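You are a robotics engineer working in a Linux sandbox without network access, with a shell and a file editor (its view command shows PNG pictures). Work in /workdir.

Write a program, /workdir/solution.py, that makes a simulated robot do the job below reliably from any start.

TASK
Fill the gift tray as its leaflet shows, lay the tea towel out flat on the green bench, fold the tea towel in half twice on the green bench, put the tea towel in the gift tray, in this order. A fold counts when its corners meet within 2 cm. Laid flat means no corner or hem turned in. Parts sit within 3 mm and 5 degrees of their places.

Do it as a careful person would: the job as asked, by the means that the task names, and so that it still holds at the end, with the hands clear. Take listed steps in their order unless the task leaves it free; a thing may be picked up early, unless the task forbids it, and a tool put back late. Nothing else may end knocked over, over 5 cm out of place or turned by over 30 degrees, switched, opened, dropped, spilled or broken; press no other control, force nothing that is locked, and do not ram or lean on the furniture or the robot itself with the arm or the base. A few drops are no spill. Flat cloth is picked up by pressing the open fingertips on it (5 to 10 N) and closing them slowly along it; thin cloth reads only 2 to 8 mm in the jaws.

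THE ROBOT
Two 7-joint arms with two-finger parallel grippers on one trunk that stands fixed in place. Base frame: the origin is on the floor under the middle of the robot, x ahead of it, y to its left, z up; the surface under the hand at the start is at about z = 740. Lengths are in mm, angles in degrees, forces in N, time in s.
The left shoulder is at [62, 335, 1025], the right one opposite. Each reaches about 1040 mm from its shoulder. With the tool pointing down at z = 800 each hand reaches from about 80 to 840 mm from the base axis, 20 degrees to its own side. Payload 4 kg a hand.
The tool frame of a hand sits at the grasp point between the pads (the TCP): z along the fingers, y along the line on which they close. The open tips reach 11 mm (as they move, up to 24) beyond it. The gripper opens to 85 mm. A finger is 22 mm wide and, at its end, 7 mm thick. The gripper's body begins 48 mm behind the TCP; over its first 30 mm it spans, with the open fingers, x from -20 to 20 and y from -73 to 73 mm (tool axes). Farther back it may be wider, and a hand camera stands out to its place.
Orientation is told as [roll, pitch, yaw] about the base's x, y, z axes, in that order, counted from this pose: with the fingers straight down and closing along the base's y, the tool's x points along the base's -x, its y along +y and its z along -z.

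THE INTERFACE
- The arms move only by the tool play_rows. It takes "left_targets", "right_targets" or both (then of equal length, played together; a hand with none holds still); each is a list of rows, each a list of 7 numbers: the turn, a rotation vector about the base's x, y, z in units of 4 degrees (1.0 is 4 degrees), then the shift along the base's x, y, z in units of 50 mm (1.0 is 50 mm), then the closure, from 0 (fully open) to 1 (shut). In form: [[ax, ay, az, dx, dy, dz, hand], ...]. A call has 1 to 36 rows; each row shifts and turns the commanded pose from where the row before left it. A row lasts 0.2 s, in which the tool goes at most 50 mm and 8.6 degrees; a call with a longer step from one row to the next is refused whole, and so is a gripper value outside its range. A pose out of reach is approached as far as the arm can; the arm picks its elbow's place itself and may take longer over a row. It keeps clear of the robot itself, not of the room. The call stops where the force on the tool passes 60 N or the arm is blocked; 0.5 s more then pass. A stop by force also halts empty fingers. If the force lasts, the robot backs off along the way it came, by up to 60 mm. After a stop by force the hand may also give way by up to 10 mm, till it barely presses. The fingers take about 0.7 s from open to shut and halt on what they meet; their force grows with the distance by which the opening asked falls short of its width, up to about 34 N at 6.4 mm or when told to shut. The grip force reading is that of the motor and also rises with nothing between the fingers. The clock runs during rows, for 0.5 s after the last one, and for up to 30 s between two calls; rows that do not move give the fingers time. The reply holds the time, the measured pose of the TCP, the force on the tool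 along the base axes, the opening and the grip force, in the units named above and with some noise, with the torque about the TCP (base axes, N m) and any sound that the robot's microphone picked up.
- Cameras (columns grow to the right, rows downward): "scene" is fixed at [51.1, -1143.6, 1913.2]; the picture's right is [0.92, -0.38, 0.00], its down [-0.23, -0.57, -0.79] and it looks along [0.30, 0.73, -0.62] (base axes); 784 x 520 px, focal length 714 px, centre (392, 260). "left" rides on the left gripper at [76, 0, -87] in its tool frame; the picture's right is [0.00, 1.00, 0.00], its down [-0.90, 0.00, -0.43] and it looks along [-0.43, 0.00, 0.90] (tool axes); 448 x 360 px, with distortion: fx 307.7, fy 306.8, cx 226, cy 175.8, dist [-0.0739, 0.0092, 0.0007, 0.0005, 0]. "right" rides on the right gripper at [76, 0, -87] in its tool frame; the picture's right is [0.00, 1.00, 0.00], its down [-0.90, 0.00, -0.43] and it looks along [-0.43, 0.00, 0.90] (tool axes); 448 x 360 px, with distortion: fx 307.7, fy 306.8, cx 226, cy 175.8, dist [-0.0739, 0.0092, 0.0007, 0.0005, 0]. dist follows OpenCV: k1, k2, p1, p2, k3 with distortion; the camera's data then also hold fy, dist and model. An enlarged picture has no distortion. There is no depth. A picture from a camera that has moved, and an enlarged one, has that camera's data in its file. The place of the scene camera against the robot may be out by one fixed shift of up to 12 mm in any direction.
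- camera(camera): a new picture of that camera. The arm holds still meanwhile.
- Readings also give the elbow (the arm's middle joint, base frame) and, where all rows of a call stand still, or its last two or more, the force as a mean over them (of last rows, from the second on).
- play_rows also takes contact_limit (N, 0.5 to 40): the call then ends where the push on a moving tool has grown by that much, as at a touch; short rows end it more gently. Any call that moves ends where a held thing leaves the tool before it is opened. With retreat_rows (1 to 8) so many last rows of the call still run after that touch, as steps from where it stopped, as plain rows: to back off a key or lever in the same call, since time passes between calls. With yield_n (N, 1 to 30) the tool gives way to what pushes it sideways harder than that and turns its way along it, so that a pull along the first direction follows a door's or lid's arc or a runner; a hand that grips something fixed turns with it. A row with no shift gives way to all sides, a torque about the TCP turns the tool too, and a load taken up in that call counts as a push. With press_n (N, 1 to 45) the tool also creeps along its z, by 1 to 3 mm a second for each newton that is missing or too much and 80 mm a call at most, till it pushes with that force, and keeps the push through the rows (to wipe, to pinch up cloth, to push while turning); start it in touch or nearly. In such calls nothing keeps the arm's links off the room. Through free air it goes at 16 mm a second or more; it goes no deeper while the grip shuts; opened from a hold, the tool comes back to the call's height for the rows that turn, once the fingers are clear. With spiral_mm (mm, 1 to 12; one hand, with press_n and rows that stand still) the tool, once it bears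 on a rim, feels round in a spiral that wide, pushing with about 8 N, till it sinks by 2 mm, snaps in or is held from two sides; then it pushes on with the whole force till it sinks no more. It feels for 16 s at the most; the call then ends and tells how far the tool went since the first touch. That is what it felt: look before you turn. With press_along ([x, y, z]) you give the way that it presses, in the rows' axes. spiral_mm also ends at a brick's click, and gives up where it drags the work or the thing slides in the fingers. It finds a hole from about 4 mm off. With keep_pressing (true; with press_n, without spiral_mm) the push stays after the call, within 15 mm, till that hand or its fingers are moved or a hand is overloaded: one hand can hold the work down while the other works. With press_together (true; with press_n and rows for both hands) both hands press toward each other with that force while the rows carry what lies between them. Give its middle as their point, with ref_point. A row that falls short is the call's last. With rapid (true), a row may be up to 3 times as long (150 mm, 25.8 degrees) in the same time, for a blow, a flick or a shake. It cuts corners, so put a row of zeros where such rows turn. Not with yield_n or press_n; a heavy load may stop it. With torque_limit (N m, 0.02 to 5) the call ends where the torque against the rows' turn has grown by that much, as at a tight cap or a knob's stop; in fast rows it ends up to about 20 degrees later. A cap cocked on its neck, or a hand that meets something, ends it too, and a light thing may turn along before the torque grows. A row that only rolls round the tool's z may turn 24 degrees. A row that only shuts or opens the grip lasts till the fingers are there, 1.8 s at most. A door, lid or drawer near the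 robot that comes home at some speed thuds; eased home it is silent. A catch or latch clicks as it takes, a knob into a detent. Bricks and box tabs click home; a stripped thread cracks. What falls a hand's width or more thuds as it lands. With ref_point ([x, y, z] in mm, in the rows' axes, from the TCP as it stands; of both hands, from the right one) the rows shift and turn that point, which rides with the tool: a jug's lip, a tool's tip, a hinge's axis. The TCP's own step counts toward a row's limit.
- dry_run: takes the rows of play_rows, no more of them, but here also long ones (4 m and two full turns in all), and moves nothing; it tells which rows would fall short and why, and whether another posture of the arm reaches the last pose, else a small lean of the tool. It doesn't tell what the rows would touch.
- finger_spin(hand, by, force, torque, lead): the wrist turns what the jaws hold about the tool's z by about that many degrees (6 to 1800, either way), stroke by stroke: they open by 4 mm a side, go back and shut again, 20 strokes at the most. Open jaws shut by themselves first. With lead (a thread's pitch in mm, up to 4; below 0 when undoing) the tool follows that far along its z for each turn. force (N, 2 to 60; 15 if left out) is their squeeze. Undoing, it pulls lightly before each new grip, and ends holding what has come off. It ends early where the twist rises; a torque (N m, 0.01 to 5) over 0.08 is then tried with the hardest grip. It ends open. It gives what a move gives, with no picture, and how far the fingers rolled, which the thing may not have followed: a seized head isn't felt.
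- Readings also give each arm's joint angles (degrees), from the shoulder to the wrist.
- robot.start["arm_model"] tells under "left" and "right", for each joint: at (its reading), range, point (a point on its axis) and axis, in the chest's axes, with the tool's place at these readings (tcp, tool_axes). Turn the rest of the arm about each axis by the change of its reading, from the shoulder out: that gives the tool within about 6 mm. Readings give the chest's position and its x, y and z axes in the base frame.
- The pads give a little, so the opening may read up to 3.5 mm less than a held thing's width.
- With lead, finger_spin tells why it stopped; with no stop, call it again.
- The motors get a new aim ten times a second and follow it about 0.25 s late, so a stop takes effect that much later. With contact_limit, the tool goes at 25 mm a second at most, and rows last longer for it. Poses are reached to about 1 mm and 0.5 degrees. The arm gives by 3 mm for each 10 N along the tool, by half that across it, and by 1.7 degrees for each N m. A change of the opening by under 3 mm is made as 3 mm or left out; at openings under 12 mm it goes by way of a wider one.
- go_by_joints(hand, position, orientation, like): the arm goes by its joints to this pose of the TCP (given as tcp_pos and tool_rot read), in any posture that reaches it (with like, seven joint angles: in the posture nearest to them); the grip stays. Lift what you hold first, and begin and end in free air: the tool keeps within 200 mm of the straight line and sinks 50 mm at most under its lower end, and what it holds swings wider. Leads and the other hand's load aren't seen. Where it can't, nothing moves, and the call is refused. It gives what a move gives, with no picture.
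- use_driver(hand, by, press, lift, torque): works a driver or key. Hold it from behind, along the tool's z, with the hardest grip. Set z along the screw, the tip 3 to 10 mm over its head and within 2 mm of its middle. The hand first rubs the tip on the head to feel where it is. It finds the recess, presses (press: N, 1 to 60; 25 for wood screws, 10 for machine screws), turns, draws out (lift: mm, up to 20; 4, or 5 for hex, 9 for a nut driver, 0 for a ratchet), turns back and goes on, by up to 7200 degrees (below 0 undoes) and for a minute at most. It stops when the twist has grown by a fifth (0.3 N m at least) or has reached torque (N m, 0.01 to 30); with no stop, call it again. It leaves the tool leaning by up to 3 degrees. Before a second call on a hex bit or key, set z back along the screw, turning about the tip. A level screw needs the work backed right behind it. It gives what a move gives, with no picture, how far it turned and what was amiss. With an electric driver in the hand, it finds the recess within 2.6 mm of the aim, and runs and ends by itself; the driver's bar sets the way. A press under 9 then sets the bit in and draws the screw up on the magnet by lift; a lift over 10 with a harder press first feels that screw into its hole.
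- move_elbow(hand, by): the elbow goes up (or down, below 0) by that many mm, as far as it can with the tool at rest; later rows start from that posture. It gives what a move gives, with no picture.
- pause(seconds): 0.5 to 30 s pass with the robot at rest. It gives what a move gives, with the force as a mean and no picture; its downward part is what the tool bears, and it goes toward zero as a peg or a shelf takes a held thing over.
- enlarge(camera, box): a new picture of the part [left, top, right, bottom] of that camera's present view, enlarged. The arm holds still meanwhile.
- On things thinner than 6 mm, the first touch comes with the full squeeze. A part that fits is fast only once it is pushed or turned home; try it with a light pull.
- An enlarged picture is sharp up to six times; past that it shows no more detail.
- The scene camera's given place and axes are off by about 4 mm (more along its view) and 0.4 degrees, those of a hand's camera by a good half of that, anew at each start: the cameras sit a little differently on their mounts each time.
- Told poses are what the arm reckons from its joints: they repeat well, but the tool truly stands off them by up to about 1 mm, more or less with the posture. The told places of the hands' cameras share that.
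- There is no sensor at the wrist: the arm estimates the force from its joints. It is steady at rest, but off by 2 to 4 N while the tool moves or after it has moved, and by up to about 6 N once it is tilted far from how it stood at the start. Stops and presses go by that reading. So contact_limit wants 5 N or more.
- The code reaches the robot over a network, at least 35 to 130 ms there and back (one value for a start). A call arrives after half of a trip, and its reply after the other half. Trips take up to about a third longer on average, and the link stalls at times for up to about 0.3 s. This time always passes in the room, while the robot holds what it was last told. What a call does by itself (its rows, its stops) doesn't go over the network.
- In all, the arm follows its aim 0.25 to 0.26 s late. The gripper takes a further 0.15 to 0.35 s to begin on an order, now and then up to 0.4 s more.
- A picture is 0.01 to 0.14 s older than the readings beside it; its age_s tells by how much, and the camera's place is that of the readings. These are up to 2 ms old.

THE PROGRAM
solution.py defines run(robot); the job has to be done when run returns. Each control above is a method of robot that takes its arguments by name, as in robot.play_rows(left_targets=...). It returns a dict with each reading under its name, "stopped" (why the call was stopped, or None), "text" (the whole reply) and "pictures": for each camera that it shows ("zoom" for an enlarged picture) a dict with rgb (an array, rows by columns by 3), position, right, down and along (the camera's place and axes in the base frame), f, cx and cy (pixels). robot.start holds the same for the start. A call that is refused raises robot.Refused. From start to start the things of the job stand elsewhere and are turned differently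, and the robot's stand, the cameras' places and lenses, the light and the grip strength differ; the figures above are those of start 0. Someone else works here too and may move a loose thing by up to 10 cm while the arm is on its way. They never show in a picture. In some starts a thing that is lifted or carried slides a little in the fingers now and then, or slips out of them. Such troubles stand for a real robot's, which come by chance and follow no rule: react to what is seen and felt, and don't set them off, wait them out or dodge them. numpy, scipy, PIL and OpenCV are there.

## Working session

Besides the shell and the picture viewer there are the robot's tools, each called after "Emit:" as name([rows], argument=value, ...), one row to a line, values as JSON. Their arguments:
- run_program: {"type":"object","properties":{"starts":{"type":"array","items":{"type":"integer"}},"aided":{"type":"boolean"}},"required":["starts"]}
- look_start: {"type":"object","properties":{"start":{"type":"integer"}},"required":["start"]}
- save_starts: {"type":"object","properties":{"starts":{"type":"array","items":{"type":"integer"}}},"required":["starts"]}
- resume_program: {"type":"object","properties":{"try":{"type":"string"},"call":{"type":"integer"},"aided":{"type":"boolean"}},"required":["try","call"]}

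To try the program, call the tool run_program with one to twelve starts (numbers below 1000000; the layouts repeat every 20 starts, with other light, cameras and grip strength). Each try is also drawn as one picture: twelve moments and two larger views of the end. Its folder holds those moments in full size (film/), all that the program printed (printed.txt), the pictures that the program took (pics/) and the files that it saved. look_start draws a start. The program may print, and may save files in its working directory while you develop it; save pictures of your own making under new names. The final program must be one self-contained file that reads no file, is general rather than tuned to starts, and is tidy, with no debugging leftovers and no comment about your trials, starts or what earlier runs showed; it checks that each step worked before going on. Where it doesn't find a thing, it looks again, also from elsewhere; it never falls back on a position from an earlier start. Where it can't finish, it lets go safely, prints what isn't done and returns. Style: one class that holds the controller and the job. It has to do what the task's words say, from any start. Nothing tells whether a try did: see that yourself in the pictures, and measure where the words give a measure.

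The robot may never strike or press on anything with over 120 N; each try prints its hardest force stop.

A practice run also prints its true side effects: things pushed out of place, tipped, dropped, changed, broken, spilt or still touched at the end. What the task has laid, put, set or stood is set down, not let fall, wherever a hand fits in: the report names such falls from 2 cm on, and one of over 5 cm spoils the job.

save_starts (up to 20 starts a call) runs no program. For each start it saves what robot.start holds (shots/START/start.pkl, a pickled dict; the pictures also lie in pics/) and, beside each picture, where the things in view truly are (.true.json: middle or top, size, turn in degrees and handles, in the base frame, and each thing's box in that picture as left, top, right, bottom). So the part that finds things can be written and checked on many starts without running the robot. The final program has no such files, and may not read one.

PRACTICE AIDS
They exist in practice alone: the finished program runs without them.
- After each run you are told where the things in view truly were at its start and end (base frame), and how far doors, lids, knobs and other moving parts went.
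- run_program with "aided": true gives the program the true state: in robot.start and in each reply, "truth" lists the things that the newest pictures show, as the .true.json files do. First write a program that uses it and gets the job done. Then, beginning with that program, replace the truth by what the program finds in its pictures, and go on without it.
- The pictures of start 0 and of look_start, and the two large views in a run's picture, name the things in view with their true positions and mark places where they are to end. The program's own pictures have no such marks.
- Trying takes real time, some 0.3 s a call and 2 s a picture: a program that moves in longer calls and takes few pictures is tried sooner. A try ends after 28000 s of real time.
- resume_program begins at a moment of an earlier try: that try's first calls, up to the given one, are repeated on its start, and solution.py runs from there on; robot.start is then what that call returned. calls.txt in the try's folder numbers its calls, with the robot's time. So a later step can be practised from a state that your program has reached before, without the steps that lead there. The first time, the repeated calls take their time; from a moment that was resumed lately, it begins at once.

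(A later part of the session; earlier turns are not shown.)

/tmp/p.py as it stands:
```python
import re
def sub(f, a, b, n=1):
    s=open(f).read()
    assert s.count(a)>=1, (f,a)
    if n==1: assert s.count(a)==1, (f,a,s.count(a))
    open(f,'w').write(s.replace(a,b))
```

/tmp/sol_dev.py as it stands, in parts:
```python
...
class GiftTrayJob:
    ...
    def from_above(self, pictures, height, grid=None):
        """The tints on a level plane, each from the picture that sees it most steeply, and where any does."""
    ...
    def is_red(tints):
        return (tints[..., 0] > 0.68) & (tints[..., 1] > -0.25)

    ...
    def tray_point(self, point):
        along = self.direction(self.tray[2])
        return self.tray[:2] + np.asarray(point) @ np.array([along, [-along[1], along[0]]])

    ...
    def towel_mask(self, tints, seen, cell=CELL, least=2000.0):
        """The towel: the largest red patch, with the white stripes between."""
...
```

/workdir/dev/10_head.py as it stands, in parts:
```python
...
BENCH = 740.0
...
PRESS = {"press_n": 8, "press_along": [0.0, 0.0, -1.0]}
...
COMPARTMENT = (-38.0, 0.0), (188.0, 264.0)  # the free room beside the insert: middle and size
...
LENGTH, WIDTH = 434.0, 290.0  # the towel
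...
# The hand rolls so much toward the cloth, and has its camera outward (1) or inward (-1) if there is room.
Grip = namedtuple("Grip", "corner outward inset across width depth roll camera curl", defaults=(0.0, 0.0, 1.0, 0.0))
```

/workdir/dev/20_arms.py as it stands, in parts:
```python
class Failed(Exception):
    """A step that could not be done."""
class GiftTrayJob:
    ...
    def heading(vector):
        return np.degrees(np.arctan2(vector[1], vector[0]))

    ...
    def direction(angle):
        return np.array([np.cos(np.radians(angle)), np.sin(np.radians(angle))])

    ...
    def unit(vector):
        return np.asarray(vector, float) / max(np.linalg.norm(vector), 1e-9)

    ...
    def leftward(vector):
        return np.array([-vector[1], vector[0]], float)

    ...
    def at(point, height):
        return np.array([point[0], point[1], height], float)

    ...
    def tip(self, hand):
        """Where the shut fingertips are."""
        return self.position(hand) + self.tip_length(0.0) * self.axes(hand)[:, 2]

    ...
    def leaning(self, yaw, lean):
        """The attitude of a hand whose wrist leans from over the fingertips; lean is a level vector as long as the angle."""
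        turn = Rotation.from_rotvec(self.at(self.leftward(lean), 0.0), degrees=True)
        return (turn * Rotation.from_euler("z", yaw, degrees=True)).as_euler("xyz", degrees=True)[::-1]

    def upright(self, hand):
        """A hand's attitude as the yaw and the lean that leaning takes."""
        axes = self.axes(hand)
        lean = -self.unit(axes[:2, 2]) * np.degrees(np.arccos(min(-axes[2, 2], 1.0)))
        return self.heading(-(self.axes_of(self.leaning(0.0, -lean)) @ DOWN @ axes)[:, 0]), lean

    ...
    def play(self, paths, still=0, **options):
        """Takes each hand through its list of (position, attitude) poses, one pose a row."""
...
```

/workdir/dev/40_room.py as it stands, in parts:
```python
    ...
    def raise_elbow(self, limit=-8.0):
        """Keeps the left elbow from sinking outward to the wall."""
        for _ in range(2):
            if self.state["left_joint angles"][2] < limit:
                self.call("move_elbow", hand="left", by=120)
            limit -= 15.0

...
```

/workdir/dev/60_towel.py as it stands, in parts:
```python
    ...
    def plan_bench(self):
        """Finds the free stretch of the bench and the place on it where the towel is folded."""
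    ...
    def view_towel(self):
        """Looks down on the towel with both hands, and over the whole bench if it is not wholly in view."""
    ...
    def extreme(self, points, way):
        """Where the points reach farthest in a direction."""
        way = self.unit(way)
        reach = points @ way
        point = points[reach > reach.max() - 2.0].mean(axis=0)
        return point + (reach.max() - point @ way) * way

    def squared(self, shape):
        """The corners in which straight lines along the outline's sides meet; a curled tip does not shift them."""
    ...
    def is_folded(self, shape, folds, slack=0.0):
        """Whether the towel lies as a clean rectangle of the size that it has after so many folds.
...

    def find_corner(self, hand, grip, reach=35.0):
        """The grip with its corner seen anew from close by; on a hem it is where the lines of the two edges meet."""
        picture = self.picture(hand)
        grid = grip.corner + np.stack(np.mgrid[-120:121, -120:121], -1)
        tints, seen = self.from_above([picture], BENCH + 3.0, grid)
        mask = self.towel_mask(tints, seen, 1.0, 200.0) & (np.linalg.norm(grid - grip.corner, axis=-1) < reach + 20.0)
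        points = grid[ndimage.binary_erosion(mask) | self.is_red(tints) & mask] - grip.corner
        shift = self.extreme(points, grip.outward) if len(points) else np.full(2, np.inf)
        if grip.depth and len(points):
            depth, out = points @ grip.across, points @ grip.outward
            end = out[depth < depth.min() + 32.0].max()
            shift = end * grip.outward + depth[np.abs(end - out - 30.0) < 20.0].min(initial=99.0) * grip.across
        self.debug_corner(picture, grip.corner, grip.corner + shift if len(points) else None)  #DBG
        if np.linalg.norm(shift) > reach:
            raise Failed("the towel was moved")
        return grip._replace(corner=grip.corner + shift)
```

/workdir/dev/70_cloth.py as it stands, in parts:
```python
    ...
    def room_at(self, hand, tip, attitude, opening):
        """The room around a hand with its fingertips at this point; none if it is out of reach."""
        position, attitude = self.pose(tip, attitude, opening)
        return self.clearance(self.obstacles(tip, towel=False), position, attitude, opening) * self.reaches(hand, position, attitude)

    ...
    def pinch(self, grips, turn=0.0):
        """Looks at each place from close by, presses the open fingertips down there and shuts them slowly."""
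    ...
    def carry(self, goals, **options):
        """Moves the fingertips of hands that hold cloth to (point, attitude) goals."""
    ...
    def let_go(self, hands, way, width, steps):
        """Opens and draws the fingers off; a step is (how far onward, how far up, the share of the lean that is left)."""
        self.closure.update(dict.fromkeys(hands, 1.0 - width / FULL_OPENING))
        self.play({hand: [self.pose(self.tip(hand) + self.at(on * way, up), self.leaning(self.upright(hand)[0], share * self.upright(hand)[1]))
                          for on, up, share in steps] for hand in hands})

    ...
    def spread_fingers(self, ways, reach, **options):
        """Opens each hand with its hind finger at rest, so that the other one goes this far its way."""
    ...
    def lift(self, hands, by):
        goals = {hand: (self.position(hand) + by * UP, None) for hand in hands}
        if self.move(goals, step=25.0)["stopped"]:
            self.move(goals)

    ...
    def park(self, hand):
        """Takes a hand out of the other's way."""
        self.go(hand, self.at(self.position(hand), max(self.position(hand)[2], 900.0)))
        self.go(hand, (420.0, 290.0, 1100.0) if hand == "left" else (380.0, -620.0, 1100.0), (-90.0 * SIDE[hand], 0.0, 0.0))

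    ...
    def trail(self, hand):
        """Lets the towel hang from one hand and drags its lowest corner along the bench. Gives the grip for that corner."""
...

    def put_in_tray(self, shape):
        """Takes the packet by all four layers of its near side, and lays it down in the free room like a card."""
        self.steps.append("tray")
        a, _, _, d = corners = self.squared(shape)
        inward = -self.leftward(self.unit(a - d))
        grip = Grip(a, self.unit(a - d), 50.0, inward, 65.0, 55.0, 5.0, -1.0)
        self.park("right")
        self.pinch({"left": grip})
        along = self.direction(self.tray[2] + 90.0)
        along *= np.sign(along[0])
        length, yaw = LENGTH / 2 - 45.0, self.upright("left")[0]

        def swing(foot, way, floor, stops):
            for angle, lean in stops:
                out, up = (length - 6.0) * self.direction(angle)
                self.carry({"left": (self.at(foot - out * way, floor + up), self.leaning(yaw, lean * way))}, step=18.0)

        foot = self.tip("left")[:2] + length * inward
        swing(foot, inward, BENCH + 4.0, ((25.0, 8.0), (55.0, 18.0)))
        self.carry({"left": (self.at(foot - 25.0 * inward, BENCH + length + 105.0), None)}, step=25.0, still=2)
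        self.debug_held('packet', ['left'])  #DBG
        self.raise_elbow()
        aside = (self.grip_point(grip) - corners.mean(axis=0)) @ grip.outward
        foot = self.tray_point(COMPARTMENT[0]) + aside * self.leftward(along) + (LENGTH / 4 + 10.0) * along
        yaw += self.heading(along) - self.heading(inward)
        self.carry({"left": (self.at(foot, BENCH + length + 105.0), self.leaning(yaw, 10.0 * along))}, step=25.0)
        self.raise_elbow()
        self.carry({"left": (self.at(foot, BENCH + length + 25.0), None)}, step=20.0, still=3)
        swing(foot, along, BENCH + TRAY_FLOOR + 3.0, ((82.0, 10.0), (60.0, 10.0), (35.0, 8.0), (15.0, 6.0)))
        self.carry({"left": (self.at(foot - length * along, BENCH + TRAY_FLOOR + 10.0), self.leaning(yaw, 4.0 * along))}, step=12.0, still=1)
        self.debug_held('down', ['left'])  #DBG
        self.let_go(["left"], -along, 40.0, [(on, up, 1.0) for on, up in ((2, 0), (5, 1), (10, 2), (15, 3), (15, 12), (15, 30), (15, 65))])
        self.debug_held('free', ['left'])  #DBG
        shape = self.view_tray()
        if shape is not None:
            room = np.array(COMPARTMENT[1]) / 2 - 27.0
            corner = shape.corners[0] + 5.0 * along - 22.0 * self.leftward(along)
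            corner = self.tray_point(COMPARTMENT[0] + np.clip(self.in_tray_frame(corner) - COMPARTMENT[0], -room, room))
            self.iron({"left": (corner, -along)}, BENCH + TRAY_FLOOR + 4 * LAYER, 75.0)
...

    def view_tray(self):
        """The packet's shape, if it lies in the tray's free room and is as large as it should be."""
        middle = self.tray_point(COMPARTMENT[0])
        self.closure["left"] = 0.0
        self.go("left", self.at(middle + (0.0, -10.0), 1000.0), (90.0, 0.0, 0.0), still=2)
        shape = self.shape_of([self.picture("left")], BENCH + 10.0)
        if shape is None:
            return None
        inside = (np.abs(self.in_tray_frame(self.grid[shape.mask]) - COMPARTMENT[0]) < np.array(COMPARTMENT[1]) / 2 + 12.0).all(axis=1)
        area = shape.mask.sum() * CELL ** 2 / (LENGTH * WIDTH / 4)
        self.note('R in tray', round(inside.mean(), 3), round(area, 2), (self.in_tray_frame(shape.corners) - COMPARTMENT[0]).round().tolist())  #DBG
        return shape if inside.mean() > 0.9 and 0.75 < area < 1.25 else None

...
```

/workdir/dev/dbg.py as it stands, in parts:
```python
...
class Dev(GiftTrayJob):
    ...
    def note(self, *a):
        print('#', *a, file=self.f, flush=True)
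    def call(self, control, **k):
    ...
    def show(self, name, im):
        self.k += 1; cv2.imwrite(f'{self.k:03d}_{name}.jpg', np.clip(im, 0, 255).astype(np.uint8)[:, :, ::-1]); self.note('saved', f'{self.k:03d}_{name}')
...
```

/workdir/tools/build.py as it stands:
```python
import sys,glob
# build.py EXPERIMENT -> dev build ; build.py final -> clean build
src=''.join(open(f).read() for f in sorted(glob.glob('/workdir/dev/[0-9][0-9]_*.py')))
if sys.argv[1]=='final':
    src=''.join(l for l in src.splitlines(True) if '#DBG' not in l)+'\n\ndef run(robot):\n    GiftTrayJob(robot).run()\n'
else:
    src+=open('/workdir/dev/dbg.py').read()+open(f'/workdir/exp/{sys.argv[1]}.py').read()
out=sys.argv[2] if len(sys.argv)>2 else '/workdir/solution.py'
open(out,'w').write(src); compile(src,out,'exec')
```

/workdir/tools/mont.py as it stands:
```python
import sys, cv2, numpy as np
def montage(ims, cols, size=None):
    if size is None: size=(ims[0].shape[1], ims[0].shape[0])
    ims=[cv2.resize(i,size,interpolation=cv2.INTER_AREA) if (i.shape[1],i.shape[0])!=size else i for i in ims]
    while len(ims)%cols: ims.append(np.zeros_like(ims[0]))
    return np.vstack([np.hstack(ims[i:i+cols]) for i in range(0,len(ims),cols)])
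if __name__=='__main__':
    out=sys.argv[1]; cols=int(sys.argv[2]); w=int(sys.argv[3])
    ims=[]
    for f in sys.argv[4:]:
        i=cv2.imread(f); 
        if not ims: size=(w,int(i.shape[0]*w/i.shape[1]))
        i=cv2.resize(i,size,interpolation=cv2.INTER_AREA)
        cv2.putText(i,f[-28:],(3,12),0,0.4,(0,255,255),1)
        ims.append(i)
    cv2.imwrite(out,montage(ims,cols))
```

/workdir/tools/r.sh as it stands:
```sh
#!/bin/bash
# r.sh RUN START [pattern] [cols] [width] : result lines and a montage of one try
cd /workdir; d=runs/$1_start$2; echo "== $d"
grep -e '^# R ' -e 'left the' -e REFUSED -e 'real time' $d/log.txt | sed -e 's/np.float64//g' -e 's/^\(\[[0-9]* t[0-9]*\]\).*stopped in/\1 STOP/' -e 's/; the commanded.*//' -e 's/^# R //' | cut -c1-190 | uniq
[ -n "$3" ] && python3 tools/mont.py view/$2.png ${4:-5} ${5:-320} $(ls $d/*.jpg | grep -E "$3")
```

```bash
cd /workdir; for s in $(seq 100 135); do d=$(ls -d runs/*_start$s 2>/dev/null | tail -1); [ -n "$d" ] && echo $((s%20)) $(grep -m1 "^# tray" $d/log.txt) $(grep -m1 "^# front" $d/log.txt) $(grep -m1 "R zone" $d/log.txt); done | sort -n | cut -c1-150
```

```text
0 # tray 0.79 [438. 370. 268.] # front 238.0 wall 544.0 # R zone [-424. 222.] [ 455. -135.] 698.0
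0 # tray 0.82 [438. 370. 268.] # front 236.0 wall 546.0 # R zone (np.float64(-424.0), np.float64(222.0)) [ 445. -115.]
1 # tray 0.83 [510. 354. 93.5] # front 288.0 wall 546.0 # R zone (np.float64(-422.0), np.float64(202.0)) [ 453. -115.]
1 # tray 0.86 [510. 354. 93.5] # front 288.0 wall 546.0 # R zone [-424. 202.] [ 458. -135.] 686.0
2 # tray 0.8 [418. 330. 269.] # front 182.0 wall 496.0 # R zone (np.float64(-468.0), np.float64(184.0)) [ 445. -115.]
2 # tray 0.81 [420. 330. 270.] # front 184.0 wall 496.0 # R zone [-468. 186.] [ 440. -135.] 640.0
3 # tray 0.8 [486. 414. 275.5] # front 286.0 wall 594.0 # R zone [-374. 238.] [ 456. -107.] 696.0
3 # tray 0.81 [488. 412. 275.] # front 286.0 wall 594.0 # R zone (np.float64(-372.0), np.float64(238.0)) [ 451. -105.]
4 # tray 0.81 [456. 332. 272.5] # front 238.0 wall 496.0 # R zone [-468. 184.] [ 455. -135.] 702.0
4 # tray 0.82 [456. 330. 272.5] # front 238.0 wall 494.0 # R zone (np.float64(-468.0), np.float64(182.0)) [ 445. -115.]
5 # tray 0.8 [494. 336. 270.5] # front 236.0 wall 496.0 # R zone (np.float64(-468.0), np.float64(192.0)) [ 445. -115.]
5 # tray 0.81 [494. 336. 270.5] # front 238.0 wall 494.0 # R zone [-468. 192.] [ 455. -135.] 686.0
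6 # tray 0.86 [482. 320. 274.5] # front 236.0 wall 496.0 # R zone [-468. 166.] [ 455. -135.] 658.0
6 # tray 0.86 [482. 320. 274.5] # front 238.0 wall 496.0 # R zone (np.float64(-468.0), np.float64(166.0)) [ 445. -115.]
7 # tray 0.9 [418. 302. 264.] # front 236.0 wall 494.0 # R zone (np.float64(-468.0), np.float64(144.0)) [ 445. -133.]
7 # tray 0.91 [420. 302. 264.] # front 240.0 wall 492.0 # R zone [-468. 144.] [ 454. -135.] 654.0
8 # tray 0.88 [438. 316. 267.5] # front 240.0 wall 492.0 # R zone [-468. 168.] [ 455. -135.] 702.0
8 # tray 0.88 [438. 318. 267.] # front 238.0 wall 496.0 # R zone (np.float64(-468.0), np.float64(168.0)) [ 445. -115.]
9 # tray 0.88 [414. 344. 266.] # front 184.0 wall 544.0 # R zone (np.float64(-424.0), np.float64(192.0)) [ 445. -115.]
9 # tray 0.9 [412. 340. 266.5] # front 184.0 wall 540.0 # R zone [-424. 188.] [ 400. -135.] 600.0
10 # tray 0.82 [440. 374. 276.] # front 236.0 wall 544.0 # R zone [-422. 216.] [ 455. -135.] 694.0
10 # tray 0.82 [444. 374. 275.5] # front 238.0 wall 544.0 # R zone (np.float64(-426.0), np.float64(218.0)) [ 445. -115.]
11 # tray 0.89 [526. 310. 267.5] # front 288.0 wall 494.0 # R zone (np.float64(-468.0), np.float64(164.0)) [ 453. -115.]
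11 # tray 0.9 [526. 310. 267.5] # front 288.0 wall 496.0 # R zone [-468. 164.] [ 458. -135.] 702.0
12 # tray 0.76 [366. 378. 268.] # front 184.0 wall 542.0 # R zone [-422. 230.] [ 455. -135.] 678.0
12 # tray 0.78 [366. 378. 268.] # front 184.0 wall 544.0 # R zone [-424. 230.] [ 455. -135.] 678.0
13 # tray 0.85 [492. 320. 93.] # front 286.0 wall 496.0 # R zone [-468. 170.] [ 456. -135.] 702.0
13 # tray 0.86 [490. 320. 93.5] # front 286.0 wall 496.0 # R zone [-468. 168.] [ 456. -135.] 702.0
14 # tray 0.89 [484. 296. 272.5] # front 238.0 wall 494.0 # R zone [-468. 148.] [ 455. -135.] 692.0
14 # tray 0.91 [482. 298. 272.] # front 236.0 wall 496.0 # R zone [-468. 150.] [ 455. -135.] 690.0
15 # tray 0.85 [434. 310. 101.] # front 236.0 wall 492.0 # R zone [-468. 142.] [ 455. -135.] 702.0
15 # tray 0.86 [434. 312. 100.5] # front 236.0 wall 494.0 # R zone [-468. 146.] [ 455. -135.] 702.0
16 # tray 0.86 [448. 368. 270.] # front 286.0 wall 550.0 # R zone [-422. 224.] [ 456. -135.] 702.0
17 # tray 0.76 [478. 416. 268.5] # front 284.0 wall 592.0 # R zone [-372. 238.] [ 455. -105.] 702.0
18 # tray 0.81 [394. 366. 268.] # front 236.0 wall 542.0 # R zone [-424. 218.] [ 455. -135.] 702.0
19 # tray 0.82 [478. 320. 97.5] # front 238.0 wall 492.0 # R zone [-468. 160.] [ 454. -135.] 654.0
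```

```bash
cd /workdir; python3 tools/mont.py view/a.png 4 448 $(ls runs/078_start7/*.jpg | tail -8)
```

```text
(no output)
```

View /workdir/view/a.png

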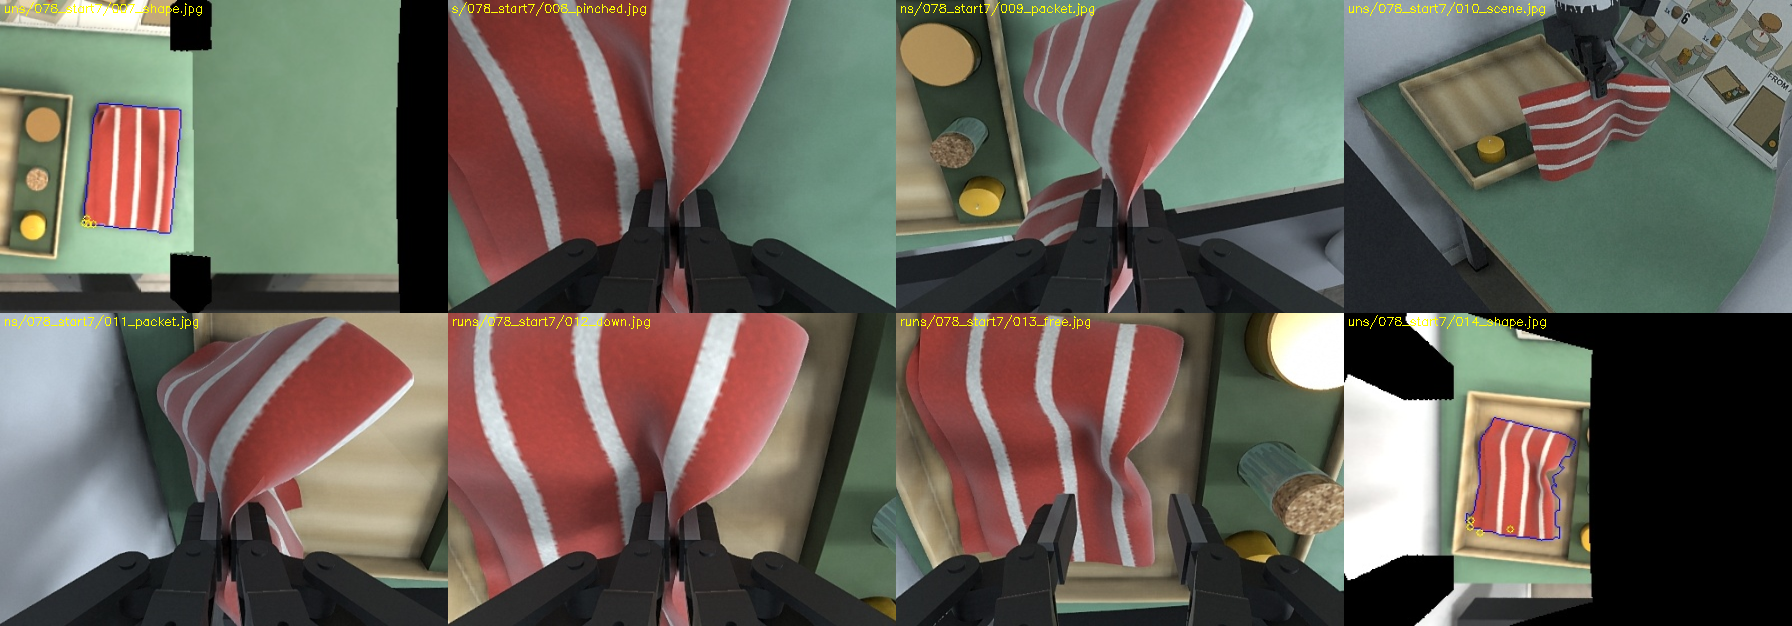

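```bash
cd /workdir; cp old/70_b079.py dev/70_cloth.py; python3 - <<'E'
exec(open('/tmp/p.py').read())
sub('dev/10_head.py','''Grip = namedtuple("Grip", "corner outward inset across width depth roll camera curl", defaults=(0.0, 0.0, 1.0, 0.0))''','''Grip = namedtuple("Grip", "corner outward inset across width depth roll camera", defaults=(0.0, 0.0, 1.0))''')
s=open('dev/70_cloth.py').read()
i=s.index('    def put_in_tray'); k=s.index('    def view_tray')
s=s[:i]+'''    def put_in_tray(self, shape):
        """Takes the packet by the middle of its last fold and draws it over the tray's edge, so that its hems trail."""
        self.steps.append("tray")
        _, _, c, d = self.squared(shape)
        inward = -self.leftward(self.unit(d - c))
        self.park("right")
        self.pinch({"left": Grip(d, self.unit(d - c), np.linalg.norm(d - c) / 2, inward, 60.0, 50.0, 5.0, -1.0)})
        way = self.direction(self.tray[2])
        way *= np.sign(way[1])
        start, yaw = self.tip("left")[:2], self.upright("left")[0]
        for on, up in ((8.0, 45.0), (40.0, 95.0), (70.0, 150.0)):
            self.carry({"left": (self.at(start + on * inward, BENCH + up), (yaw, 0.0, 0.0))}, step=18.0)
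        self.debug_held('packet', ['left'])  #DBG
        self.raise_elbow()
        yaw += self.heading(way) - self.heading(inward)
        edge = self.tray_point(COMPARTMENT[0]) - COMPARTMENT[1][0] / 2 * way
        lean = next((lean for lean in (0.0, 7.0, 14.0) if self.room_at(
            "left", self.at(edge + 150.0 * way, BENCH + 30.0), self.leaning(yaw, -lean * way), 22.0) > 12.0), 21.0)
        self.note('R lean', lean)  #DBG
        for on, up, share in ((-125.0, 145.0, 0.0), (-40.0, 128.0, 0.0), (30.0, 105.0, 0.0), (75.0, 70.0, 0.3), (110.0, 35.0, 0.7), (130.0, 14.0, 1.0)):
            self.carry({"left": (self.at(edge + on * way, BENCH + up), self.leaning(yaw, -share * lean * way))}, step=16.0)
            self.debug_held('packet', ['left'])  #DBG
            if on == 30.0:
                self.raise_elbow()
        self.let_go(["left"], way, 16.0, [(0, 1, 1.0), (0, 2, 1.0), (0, 2, 1.0), (0, 2, 1.0)])
        self.debug_held('packet opened', ['left'])  #DBG
        self.let_go(["left"], way, 22.0, [(5, 4, 1.0), (11, 10, 1.0), (17, 18, 1.0), (20, 30, 1.0), (20, 45, 1.0), (10, 70, 1.0)])
        self.debug_held('free', ['left'])  #DBG
        return self.view_tray() is not None

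'''+s[k:]
open('dev/70_cloth.py','w').write(s)
s=open('dev/60_towel.py').read()
i=s.index('    def find_corner')
s=s[:i]+'''    def find_corner(self, hand, grip, reach=35.0):
        """The grip with its corner seen anew from close by; on a hem, in line with the edge where the fingers meet it."""
        picture = self.picture(hand)
        grid = grip.corner + np.stack(np.mgrid[-150:151, -150:151], -1)
        tints, seen = self.from_above([picture], BENCH + 3.0, grid)
        mask = self.towel_mask(tints, seen, 1.0, 200.0)
        points = grid[ndimage.binary_erosion(mask) | self.is_red(tints) & mask] - grip.corner
        close = points[np.linalg.norm(points, axis=1) < reach + 20.0]
        shift = self.extreme(close, grip.outward) if len(close) else np.full(2, 999.0)
        if grip.depth and len(close):
            end = (close @ grip.outward)[close @ grip.across < (close @ grip.across).min() + 32.0].max()
            depths = points[np.abs(points @ grip.outward - end + grip.inset + 4.0) < 12.0] @ grip.across
            shift = end * grip.outward + depths[depths > -reach - 20.0].min(initial=999.0) * grip.across
        self.debug_corner(picture, grip.corner, grip.corner + shift if len(close) else None)  #DBG
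        if np.linalg.norm(shift) > reach:
            raise Failed("the towel was moved")
        return grip._replace(corner=grip.corner + shift)
'''
open('dev/60_towel.py','w').write(s)
E
cat > exp/m9.py <<'E'
def experiment(j):
    j.refind(); j.plan_bench()
    shape=j.view_towel(); j.is_folded(shape,2)
    j.put_in_tray(shape)
E
python3 tools/build.py m9; python3 tools/check.py | grep -v 'unused local'
```

```text
undefined attrs {'shots'}
unused methods {'run'}
unused attrs {'variant'}
unused globals {'json'}
```

Emit:
resume_program(try="079_start7", call=406, aided=true)

```text
start 7: the program ran to its end; ended at 577 s after 50 calls; force stops 0; side effects: none; picture: runs/082_start7/film.png
truly, at the start (base frame, mm): gift tray middle [419.0, 304.0, 755.0], turned -96.0 degrees; candle tin middle [538.0, 96.0, 761.0], turned -69.0 degrees; match jar middle [608.0, 135.0, 769.0], turned -74.0 degrees; beeswax votive middle [452.0, 69.0, 765.0], turned 117.0 degrees; tin lid middle [286.0, 15.0, 746.0], turned -87.0 degrees; jar cork middle [370.0, 39.0, 751.0], turned 32.0 degrees; tea towel middle [380.0, -123.0, 761.0], its own corners [[476.0, -21.0, 751.0], [485.0, -76.0, 746.0], [312.0, -248.0, 741.0], [407.0, -42.0, 762.0]], 21% lying open; green bench top [588.0, -244.0, 740.0], turned -90.0 degrees; gift tray top [422.0, 342.0, 744.0], turned -96.0 degrees; gift tray leaflet middle [761.0, 136.0, 873.0], turned -94.0 degrees
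truly, at the end (base frame, mm): gift tray middle [419.0, 304.0, 755.0], turned -96.0 degrees; candle tin middle [491.0, 201.0, 769.0], turned -69.0 degrees; match jar middle [405.0, 209.0, 777.0], turned -77.0 degrees; beeswax votive middle [325.0, 217.0, 773.0], turned 117.0 degrees; tin lid middle [491.0, 201.0, 787.0], turned -87.0 degrees; jar cork middle [405.0, 209.0, 808.0], turned 29.0 degrees; tea towel middle [428.0, 337.0, 753.0], its own corners [[320.0, 295.0, 745.0], [348.0, 267.0, 745.0], [315.0, 260.0, 745.0], [345.0, 306.0, 745.0]], 27% lying open; gift tray top [423.0, 342.0, 744.0], turned -96.0 degrees; yellow t-shirt middle [472.0, -568.0, 775.0], its own corners (two of the hem, then the upper outer ends) [[392.0, -564.0, 743.0], [468.0, -546.0, 742.0], [490.0, -667.0, 741.0], [412.0, -496.0, 743.0]], the middle of its top edge [565.0, -621.0, 742.0], 17% lying open; folded yellow t-shirt middle [460.0, -835.0, 771.0], turned -89.0 degrees; folded yellow t-shirt middle [457.0, -832.0, 750.0], turned -91.0 degrees; gift tray leaflet middle [761.0, 136.0, 873.0], turned -94.0 degrees
```

```bash
cd /workdir; tools/r.sh 082 7 'pinched|packet|shape|free|corner' 5 380
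```

```text
== runs/082_start7
zone [-468.  144.] [ 454. -135.] 654.0
view TRUE [[292,150,750],[302,151,750],[290,150,741],[293,143,750]] open 0.27 top 763 d [10,12,7,15,9,12]
folded? 2 [150. 214. 147. 217.] gaps [6. 2. 2. 2.] 1.022 [0.99, 0.99, 1.0, 1.0]
pinched 28 [7.2] [[383, 38, 743]] TRUE [[291,145,750],[301,146,750],[290,144,741],[296,138,749]] open 0.22 top 777 d [10,12,9,14,9,9]
packet 32 [6.8] [[388, 108, 890]] TRUE [[311,107,775],[326,102,770],[293,88,756],[334,128,783]] open 0.1 top 914 d [17,63,32,38,32,30]
lean 0.0
packet 34 [6.8] [[401, 121, 884]] TRUE [[324,121,769],[339,114,764],[305,96,750],[348,142,777]] open 0.1 top 908 d [17,69,33,41,37,32]
packet 36 [6.8] [[410, 206, 869]] TRUE [[321,194,766],[343,167,759],[306,159,744],[350,195,767]] open 0.13 top 894 d [36,61,29,41,44,30]
packet 38 [6.8] [[417, 277, 845]] TRUE [[326,201,790],[348,191,784],[316,171,770],[359,212,778]] open 0.19 top 871 d [25,60,37,40,37,24]
packet 40 [6.8] [[422, 320, 810]] TRUE [[323,259,753],[348,226,767],[325,198,789],[343,282,748]] open 0.2 top 836 d [44,95,31,42,71,59]
packet 42 [6.8] [[425, 356, 775]] TRUE [[319,285,745],[348,256,746],[341,230,785],[340,300,745]] open 0.22 top 801 d [41,81,26,47,71,45]
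packet 44 [7.2] [[429, 375, 755]] TRUE [[323,293,745],[352,267,745],[342,247,773],[345,306,745]] open 0.22 top 790 d [39,65,26,36,57,40]
packet opened 46 [16.3] [[428, 375, 756]] TRUE [[321,294,745],[349,267,745],[336,251,773],[345,306,745]] open 0.23 top 784 d [39,62,27,35,53,39]
free 48 [22.3] [[429, 385, 826]] TRUE [[320,295,745],[348,267,745],[315,260,745],[345,306,745]] open 0.27 top 778 d [40,55,27,34,35,39]
view TRUE [[320,295,745],[348,267,745],[315,260,745],[345,306,745]] open 0.27 top 778 d [40,55,27,34,35,39]
in tray 1.0 1.13 [[-74.0, -95.0], [-59.0, 119.0], [91.0, 105.0], [91.0, -107.0]]
# real time 228
```

View /workdir/view/7.png

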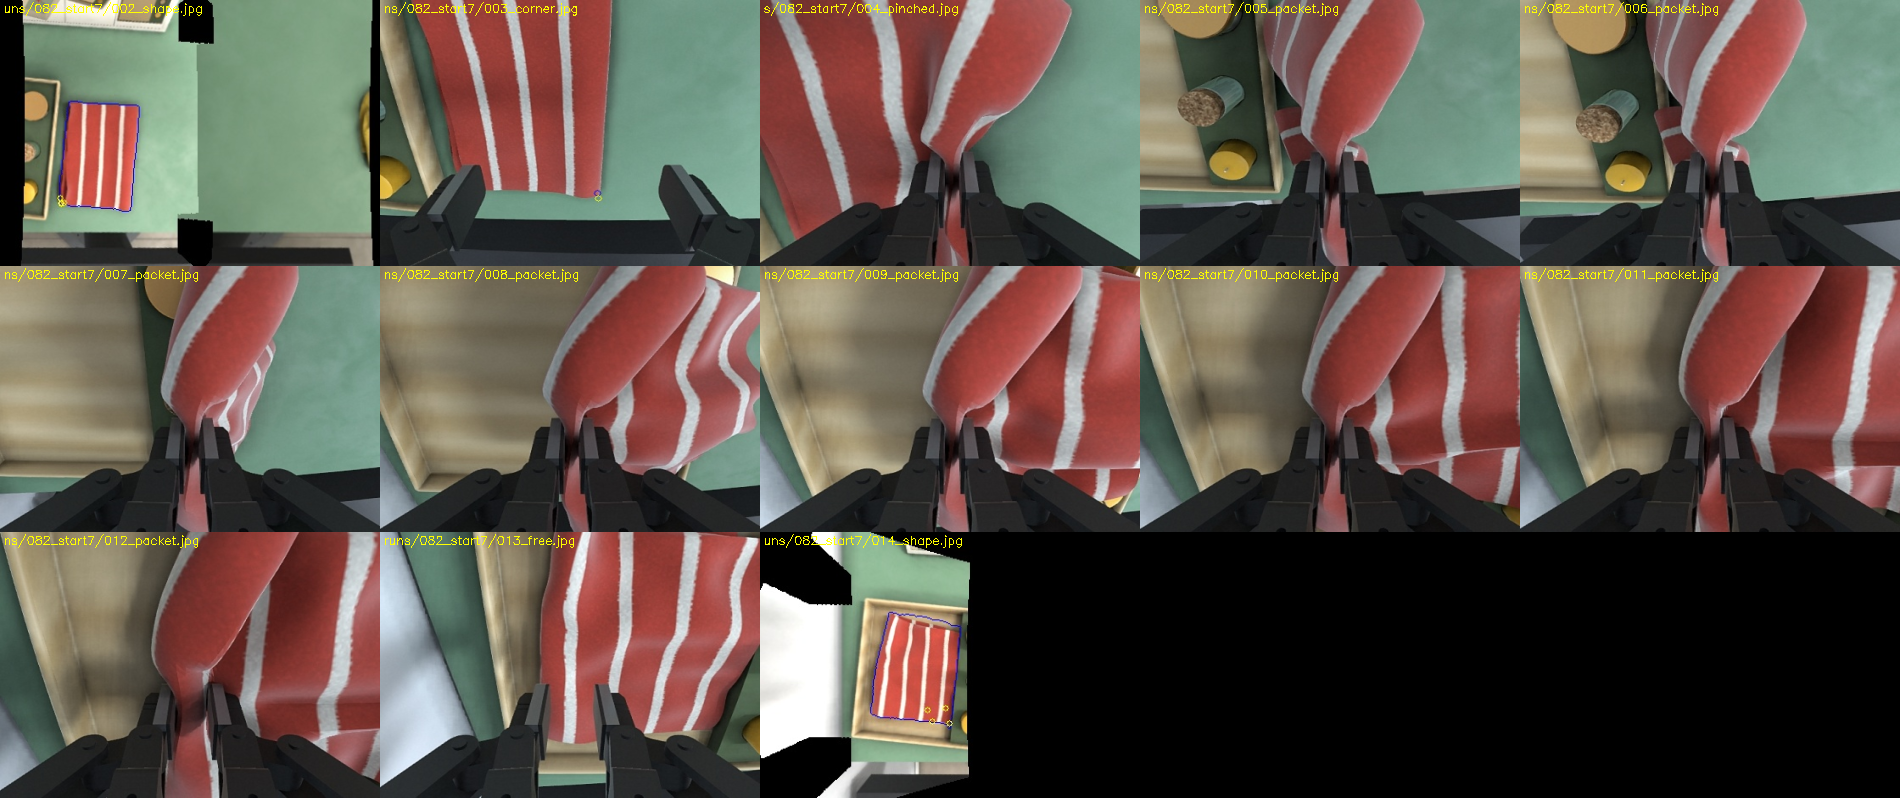

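```bash
cd /workdir; ls -lt exp | head -30 | awk '{print $8,$9}' | tr '\n' ' '; for f in t_common t1 t2 t3; do echo "--- $f"; cat exp/$f.py | cut -c1-220 | head -60; done
```

```text
  07:40 m9.py 07:07 m8.py 06:48 m7.py 06:37 t3.py 06:37 prim.py 05:25 all.py 05:25 close.py 05:17 t2.py 05:09 t1.py 05:09 t_common.py 05:02 m6.py 04:51 f1.py 04:23 p1.py 03:43 m5.py 00:34 m4.py 00:17 m3.py 00:06 m2.py 23:46 m1.py 22:15 towel.py 21:59 g3.py 21:48 g2.py 21:33 g1.py 21:25 f9.py 21:09 f8.py 21:05 f7.py 20:58 f6.py 20:45 f5.py 20:36 f4.py 20:23 f3.py --- t_common
def transfer(j, shape, which, inset, depth, roll, held):
    j.steps.append('tray')
    a,b,c,d=j.squared(shape)
    corner,other,size={'near':(a,d,217.0),'far':(b,c,217.0),'right':(d,c,147.0)}[which]
    outward=j.unit(corner-other); inward=j.leftward(outward); inward*=np.sign(inward@((a+b+c+d)/4-corner))
    grip=Grip(corner,outward,inset,inward,depth+10.0,depth,roll)
    j.park('right')
    j.pinch({'left':grip})
    along=j.direction(j.tray[2]+90.0); along*=np.sign(along[0])
    turn=j.wrap(j.heading(along)-j.heading(shape.ahead))
    R=Rotation.from_euler('z',turn,degrees=True).as_matrix()[:2,:2]
    length=size-held; start=j.tip('left')[:2]; yaw=j.upright('left')[0]
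    foot=start+length*inward
    def on_arc(foot,way,angle,floor): return j.at(foot+(length-6.0)*np.cos(np.radians(angle))*way,floor+(length-6.0)*np.sin(np.radians(angle)))
    for angle,lean in ((25.0,8.0),(55.0,18.0)):
        j.carry({'left':(on_arc(foot,-inward,angle,BENCH+4),j.leaning(yaw,lean*inward))},step=20.0)
    j.carry({'left':(j.at(foot-25*inward,BENCH+length+105.0),j.leaning(yaw,20*inward))},step=25.0,still=2)
    j.debug_held('packet',['left']); j.show('packet',j.call('camera',camera='scene')['pictures']['scene']['rgb'])
    side=(j.grip_point(grip)-(a+b+c+d)/4)@outward
    way=-R@inward; foot=j.tray_point(COMPARTMENT[0])+R@(side*outward+size/2*inward); yaw+=turn
    j.carry({'left':(j.at(foot,BENCH+length+105.0),j.leaning(yaw,-10*way))},step=25.0)
    j.raise_elbow()
    j.carry({'left':(j.at(foot+0*way,BENCH+length+25.0),None)},step=20.0,still=3)
    j.debug_held('packet over',['left'])
    for angle,share in ((82.0,1.0),(60.0,1.0),(35.0,0.8),(15.0,0.6)):
        j.carry({'left':(on_arc(foot,way,angle,BENCH+TRAY_FLOOR+3),j.leaning(yaw,-10*share*way))},step=16.0)
    j.carry({'left':(j.at(foot+length*way,BENCH+TRAY_FLOOR+10.0),j.leaning(yaw,-4*way))},step=12.0,still=1)
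    j.debug_held('down',['left'])
    j.let_go(['left'],way,40.0,[(on,up,1.0) for on,up in ((2,0),(5,1),(10,2),(15,3),(15,12),(15,30),(15,65))])
    j.debug_held('free',['left'])
    j.lies_in_tray()
def experiment(j):
    j.refind(); j.plan_bench(); j.steps.append('fold')
    shape=j.view_towel()
    transfer(j,shape,*ARGS)
--- t1
def transfer(j, shape, which, inset, depth, roll, held):
    j.steps.append('tray')
    a,b,c,d=j.squared(shape)
    corner,other,size={'near':(a,d,217.0),'far':(b,c,217.0),'right':(d,c,147.0)}[which]
    outward=j.unit(corner-other); inward=j.leftward(outward); inward*=np.sign(inward@((a+b+c+d)/4-corner))
    grip=Grip(corner,outward,inset,inward,depth+10.0,depth,roll)
    j.park('right')
    j.pinch({'left':grip})
    along=j.direction(j.tray[2]+90.0); along*=np.sign(along[0])
    turn=j.wrap(j.heading(along)-j.heading(shape.ahead))
    R=Rotation.from_euler('z',turn,degrees=True).as_matrix()[:2,:2]
    length=size-held; start=j.tip('left')[:2]; yaw=j.upright('left')[0]
    foot=start+length*inward
    def on_arc(foot,way,angle,floor): return j.at(foot+(length-6.0)*np.cos(np.radians(angle))*way,floor+(length-6.0)*np.sin(np.radians(angle)))
    for angle,lean in ((25.0,8.0),(55.0,18.0)):
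        j.carry({'left':(on_arc(foot,-inward,angle,BENCH+4),j.leaning(yaw,lean*inward))},step=20.0)
    j.carry({'left':(j.at(foot-25*inward,BENCH+length+105.0),j.leaning(yaw,20*inward))},step=25.0,still=2)
    j.debug_held('packet',['left']); j.show('packet',j.call('camera',camera='scene')['pictures']['scene']['rgb'])
    side=(j.grip_point(grip)-(a+b+c+d)/4)@outward
    way=-R@inward; foot=j.tray_point(COMPARTMENT[0])+R@(side*outward+size/2*inward); yaw+=turn
    j.carry({'left':(j.at(foot,BENCH+length+105.0),j.leaning(yaw,-10*way))},step=25.0)
    j.raise_elbow()
    j.carry({'left':(j.at(foot+0*way,BENCH+length+25.0),None)},step=20.0,still=3)
    j.debug_held('packet over',['left'])
    for angle,share in ((82.0,1.0),(60.0,1.0),(35.0,0.8),(15.0,0.6)):
        j.carry({'left':(on_arc(foot,way,angle,BENCH+TRAY_FLOOR+3),j.leaning(yaw,-10*share*way))},step=16.0)
    j.carry({'left':(j.at(foot+length*way,BENCH+TRAY_FLOOR+10.0),j.leaning(yaw,-4*way))},step=12.0,still=1)
    j.debug_held('down',['left'])
    j.let_go(['left'],way,40.0,[(on,up,1.0) for on,up in ((2,0),(5,1),(10,2),(15,3),(15,12),(15,30),(15,65))])
    j.debug_held('free',['left'])
    j.lies_in_tray()
def experiment(j):
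    j.refind(); j.plan_bench(); j.steps.append('fold')
    shape=j.view_towel()
    transfer(j,shape,*ARGS)
ARGS=('near',50.0,55.0,5.0,45.0)
--- t2
def closeup(j, hand, point, way, elev, dist, tag):
    """camera looks at point from the side 'way' (level unit vector from point to camera), elevation in deg"""
    yaw=j.heading(-way)
    for sgn in (1,-1):
        att=np.array([yaw, sgn*((90-elev)-CAMERA_PITCH), 0.0])
        lens=j.lens(hand,np.zeros(3),j.axes_of(att))
        if abs(np.degrees(np.arcsin(-lens['along'][2]))-elev)<1: break
    pos=point-dist*lens['along']-lens['position']
    j.closure[hand]=0.0
    j.note('R closeup',tag,pos,att,j.reaches(hand,pos,att))
    j.go(hand,j.at(j.position(hand),900.0)); j.go(hand,j.at(pos,max(pos[2],880)),att); j.go(hand,pos,att,still=2)
    for p in (j.picture(hand), j.picture(hand,point,45.0)):
        j.dump(tag,({k:v for k,v in p.items() if k not in ('tint','free')},dict(j.truth),j.bench_tint)); j.k-=1
        im=p['rgb'].copy()
        t=j.truth.get('tea towel')
        for c in (t['own_corners'] if t else []):
            cv2.circle(im,tuple(int(v) for v in j.project(p,np.array(c,float))),2,(255,255,0),1)
        j.show(tag,im)
def experiment(j):
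    j.refind(); j.plan_bench(); j.steps.append('fold')
    shape=j.view_towel()
    a=j.at(j.squared(shape)[0]+(12,-12),746.0)
    j.park('right')
    closeup(j,'left',a,j.unit((0,1)),65,170,'top')
    closeup(j,'left',a,j.unit((-1,1)),55,170,'diag')
    closeup(j,'left',a,j.unit((0,1)),45,190,'side')
    closeup(j,'left',a,j.unit((0,-1)),65,170,'inner')
    j.rise(900.0)
    j.put_in_tray(shape)
--- t3
def nudge(j, hand, point, by, floor, force=6, yaw=None):
    j.closure[hand]=1.0
    att=j.leaning(j.upright(hand)[0] if yaw is None else yaw, np.clip((370.0-point[0])/5.0,0.0,25.0)*AHEAD)
    for h,step in ((60.0,40.0),(6.0,15.0)): j.move({hand:j.pose(j.at(point,floor+h),att)},step=step)
    j.play({hand:[]},still=3,press_n=force,press_along=[0.0,0.0,-1.0])
    j.debug_held('pressed',[])
    n=int(np.ceil(np.linalg.norm(by)/5.0))
    j.play_rows({hand:[[0,0,0,*(np.asarray(by)/n/50.0),0,1.0]]*n+[[0]*6+[1.0]]},press_n=force,press_along=[0.0,0.0,-1.0])
    j.debug_held('dragged',[hand])
    j.move({hand:(j.position(hand)+60.0*UP,None)},step=25.0)
    j.debug_held('free',[hand])
def iron(j, spots, floor, reach, force=8):
    """spots: hand -> (point, way, yaw)"""
    for h in spots: j.closure[h]=1.0
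    for hh,step in ((60.0,40.0),(6.0,15.0)): j.move({h:j.pose(j.at(p,floor+hh),(yaw,0.0,0.0)) for h,(p,way,yaw) in spots.items()},step=step)
    j.play({h:[] for h in spots},still=3,press_n=force,press_along=[0.0,0.0,-1.0])
    widths=np.linspace(0.0,reach,9)
    rows={h:[[0,0,0,*(more/2*way/50.0),(j.tip_length(w)-j.tip_length(w-more))/50.0,1.0-w/FULL_OPENING] for more,w in zip(np.diff(widths),widths[1:])] for h,(p,way,yaw) in spots.items()}
    for h in spots:
        rows[h]=[[0.0]*6+[r[-1]] for r in rows[h][:1]]+[[*a[:6],b[6]] for a,b in zip(rows[h],rows[h][1:]+rows[h][-1:])]
        j.closure[h]=rows[h][-1][-1]
    j.play_rows(rows,press_n=force,press_along=[0.0,0.0,-1.0])
    j.debug_held('ironed',list(spots))
    j.move({h:(j.position(h)+60.0*UP,None) for h in spots},step=25.0)
    j.debug_held('free',list(spots))
def spine_transfer(j, shape, depth=50.0, roll=5.0, held=48.0):
    j.steps.append('tray')
    a,b,c,d=corners=j.squared(shape)
    outward=j.unit(d-c); inward=-j.leftward(outward)
    grip=Grip(d,outward,np.linalg.norm(d-c)/2,inward,depth+10.0,depth,roll,-1.0)
    j.park('right'); j.raise_elbow()
    real=j.find_corner; j.find_corner=lambda h,g,reach=0: g
    j.pinch({'left':grip}); j.find_corner=real
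    along=j.direction(j.tray[2]+90.0); along*=np.sign(along[0]); across=j.leftward(along)
    length,yaw=WIDTH/2-held,j.upright('left')[0]
    def swing(foot,way,floor,stops):
        for angle,lean in stops:
            out,up=(length-4.0)*j.direction(angle)
            j.carry({'left':(j.at(foot-out*way,floor+up),j.leaning(yaw,lean*way))},step=18.0)
    foot=j.tip('left')[:2]+length*inward
    swing(foot,inward,BENCH+4.0,((25.0,5.0),(55.0,10.0)))
    j.carry({'left':(j.at(foot-20.0*inward,BENCH+length+115.0),None)},step=25.0,still=2)
    j.debug_held('packet',['left']); j.show('scene',j.call('camera',camera='scene')['pictures']['scene']['rgb'][100:460,150:598])
    j.raise_elbow()
    foot=j.tray_point(COMPARTMENT[0])+WIDTH/4*across
    yaw+=j.heading(across)-j.heading(inward)
    j.carry({'left':(j.at(foot-5*across,BENCH+length+115.0),j.leaning(yaw,-8.0*across))},step=25.0)
    j.raise_elbow()
    j.carry({'left':(j.at(foot,BENCH+length+25.0),None)},step=20.0,still=3)
    j.debug_held('packet over',['left'])
    swing(foot-8*across,across,BENCH+TRAY_FLOOR+6.0,((80.0,-8.0),(58.0,-8.0),(35.0,-4.0),(15.0,0.0)))
    j.carry({'left':(j.at(foot-(length+2)*across,BENCH+TRAY_FLOOR+10.0),(yaw,0,0))},step=12.0,still=1)
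    j.debug_held('down',['left'])
    j.let_go(['left'],-across,40.0,[(on,up,1.0) for on,up in ((2,0),(5,1),(10,2),(15,3),(15,12),(15,30),(15,65))])
    j.debug_held('free',['left'])
    j.view_tray()
def experiment(j):
    j.refind(); j.plan_bench(); j.steps.append('fold')
    shape=j.view_towel()
    a=j.squared(shape)[0]
```

```bash
cd /workdir; cat > exp/m8.py <<'E'
def experiment(j):
    j.refind(); j.plan_bench()
    for k,(width,depth,inset) in enumerate(((52,70,45),(62,80,45),(44,62,45))):
        shape=j.view_towel(); j.is_folded(shape,2)
        a,_,_,d=corners=j.squared(shape)
        inward=-j.leftward(j.unit(a-d))
        grip=Grip(a,j.unit(a-d),inset,inward,width,depth,0.0,-1.0)
        j.note('R TRIAL',width,depth,inset)
        j.steps.append('tray'); j.park('right')
        j.pinch({'left':grip})
        length, yaw = LENGTH / 2 - depth+5, j.upright("left")[0]
        def swing(foot, way, floor, stops):
            for angle, lean in stops:
                out, up = (length - 6.0) * j.direction(angle)
                j.carry({"left": (j.at(foot - out * way, floor + up), j.leaning(yaw, lean * way))}, step=18.0)
        foot = j.tip("left")[:2] + length * inward
        swing(foot, inward, BENCH + 4.0, ((25.0, 8.0), (55.0, 18.0)))
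        j.carry({"left": (j.at(foot - 25.0 * inward, BENCH + length + 70.0), None)}, step=25.0, still=2)
        j.debug_held('packet',['left']); j.show('packet',j.call('camera',camera='scene')['pictures']['scene']['rgb'][100:460,150:598])
        foot=np.array([560.0,30.0])
        j.carry({"left": (j.at(foot, BENCH + length + 70.0), j.leaning(yaw, 10.0 * inward))}, step=25.0)
        j.carry({"left": (j.at(foot, BENCH + length + 25.0), None)}, step=20.0, still=3)
        swing(foot, inward, BENCH + 3.0, ((82.0, 10.0), (60.0, 10.0), (35.0, 8.0), (15.0, 4.0)))
        j.carry({"left": (j.at(foot - length * inward, BENCH + 8.0), j.leaning(yaw, 0.0 * inward))}, step=12.0, still=1)
        j.play({'left': []}, still=3, **PRESS)
        j.debug_held('down',['left'])
        j.spread_fingers({'left':-inward}, width+14.0, **PRESS)
        j.lift(['left'],60.0)
        j.debug_held('free',['left'])
        j.steps.append('fold')
    j.view_towel()
E
python3 tools/build.py m8
```

```text
(no output)
```

Emit:
resume_program(try="079_start7", call=406, aided=true)

```text
start 7: the program ran to its end; ended at 599 s after 55 calls; force stops 0; side effects: none; picture: runs/083_start7/film.png
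truly, at the start (base frame, mm): gift tray middle [419.0, 304.0, 755.0], turned -96.0 degrees; candle tin middle [538.0, 96.0, 761.0], turned -69.0 degrees; match jar middle [608.0, 135.0, 769.0], turned -74.0 degrees; beeswax votive middle [452.0, 69.0, 765.0], turned 117.0 degrees; tin lid middle [286.0, 15.0, 746.0], turned -87.0 degrees; jar cork middle [370.0, 39.0, 751.0], turned 32.0 degrees; tea towel middle [380.0, -123.0, 761.0], its own corners [[476.0, -21.0, 751.0], [485.0, -76.0, 746.0], [312.0, -248.0, 741.0], [407.0, -42.0, 762.0]], 21% lying open; green bench top [588.0, -244.0, 740.0], turned -90.0 degrees; gift tray top [422.0, 342.0, 744.0], turned -96.0 degrees; gift tray leaflet middle [761.0, 136.0, 873.0], turned -94.0 degrees
truly, at the end (base frame, mm): gift tray middle [419.0, 304.0, 755.0], turned -96.0 degrees; match jar middle [406.0, 209.0, 777.0], turned -74.0 degrees; beeswax votive middle [325.0, 217.0, 773.0], turned 117.0 degrees; jar cork middle [406.0, 209.0, 808.0], turned 32.0 degrees; tea towel middle [475.0, 5.0, 754.0], its own corners [[336.0, 84.0, 744.0], [520.0, -24.0, 741.0], [502.0, -14.0, 741.0], [332.0, 73.0, 750.0]], 30% lying open; green bench top [588.0, -244.0, 740.0], turned -90.0 degrees; gift tray top [423.0, 342.0, 744.0], turned -96.0 degrees; yellow t-shirt middle [472.0, -568.0, 775.0], its own corners (two of the hem, then the upper outer ends) [[392.0, -564.0, 743.0], [468.0, -546.0, 742.0], [490.0, -667.0, 741.0], [412.0, -496.0, 743.0]], the middle of its top edge [565.0, -621.0, 742.0], 17% lying open; folded yellow t-shirt middle [460.0, -835.0, 771.0], turned -89.0 degrees; folded yellow t-shirt middle [457.0, -832.0, 750.0], turned -91.0 degrees; gift tray leaflet middle [761.0, 136.0, 873.0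], turned -94.0 degrees
CRASH ^^
  File "solution.py", line 1047, in pinch
    grips = {hand: self.find_corner(hand, grip) for hand, grip in grips.items()}
                   ~~~~~~~~~~~~~~~~^^^^^^^^^^^^
  File "solution.py", line 994, in find_corner
    raise Failed("the towel was moved")
<run_path>.Failed: the towel was moved
```

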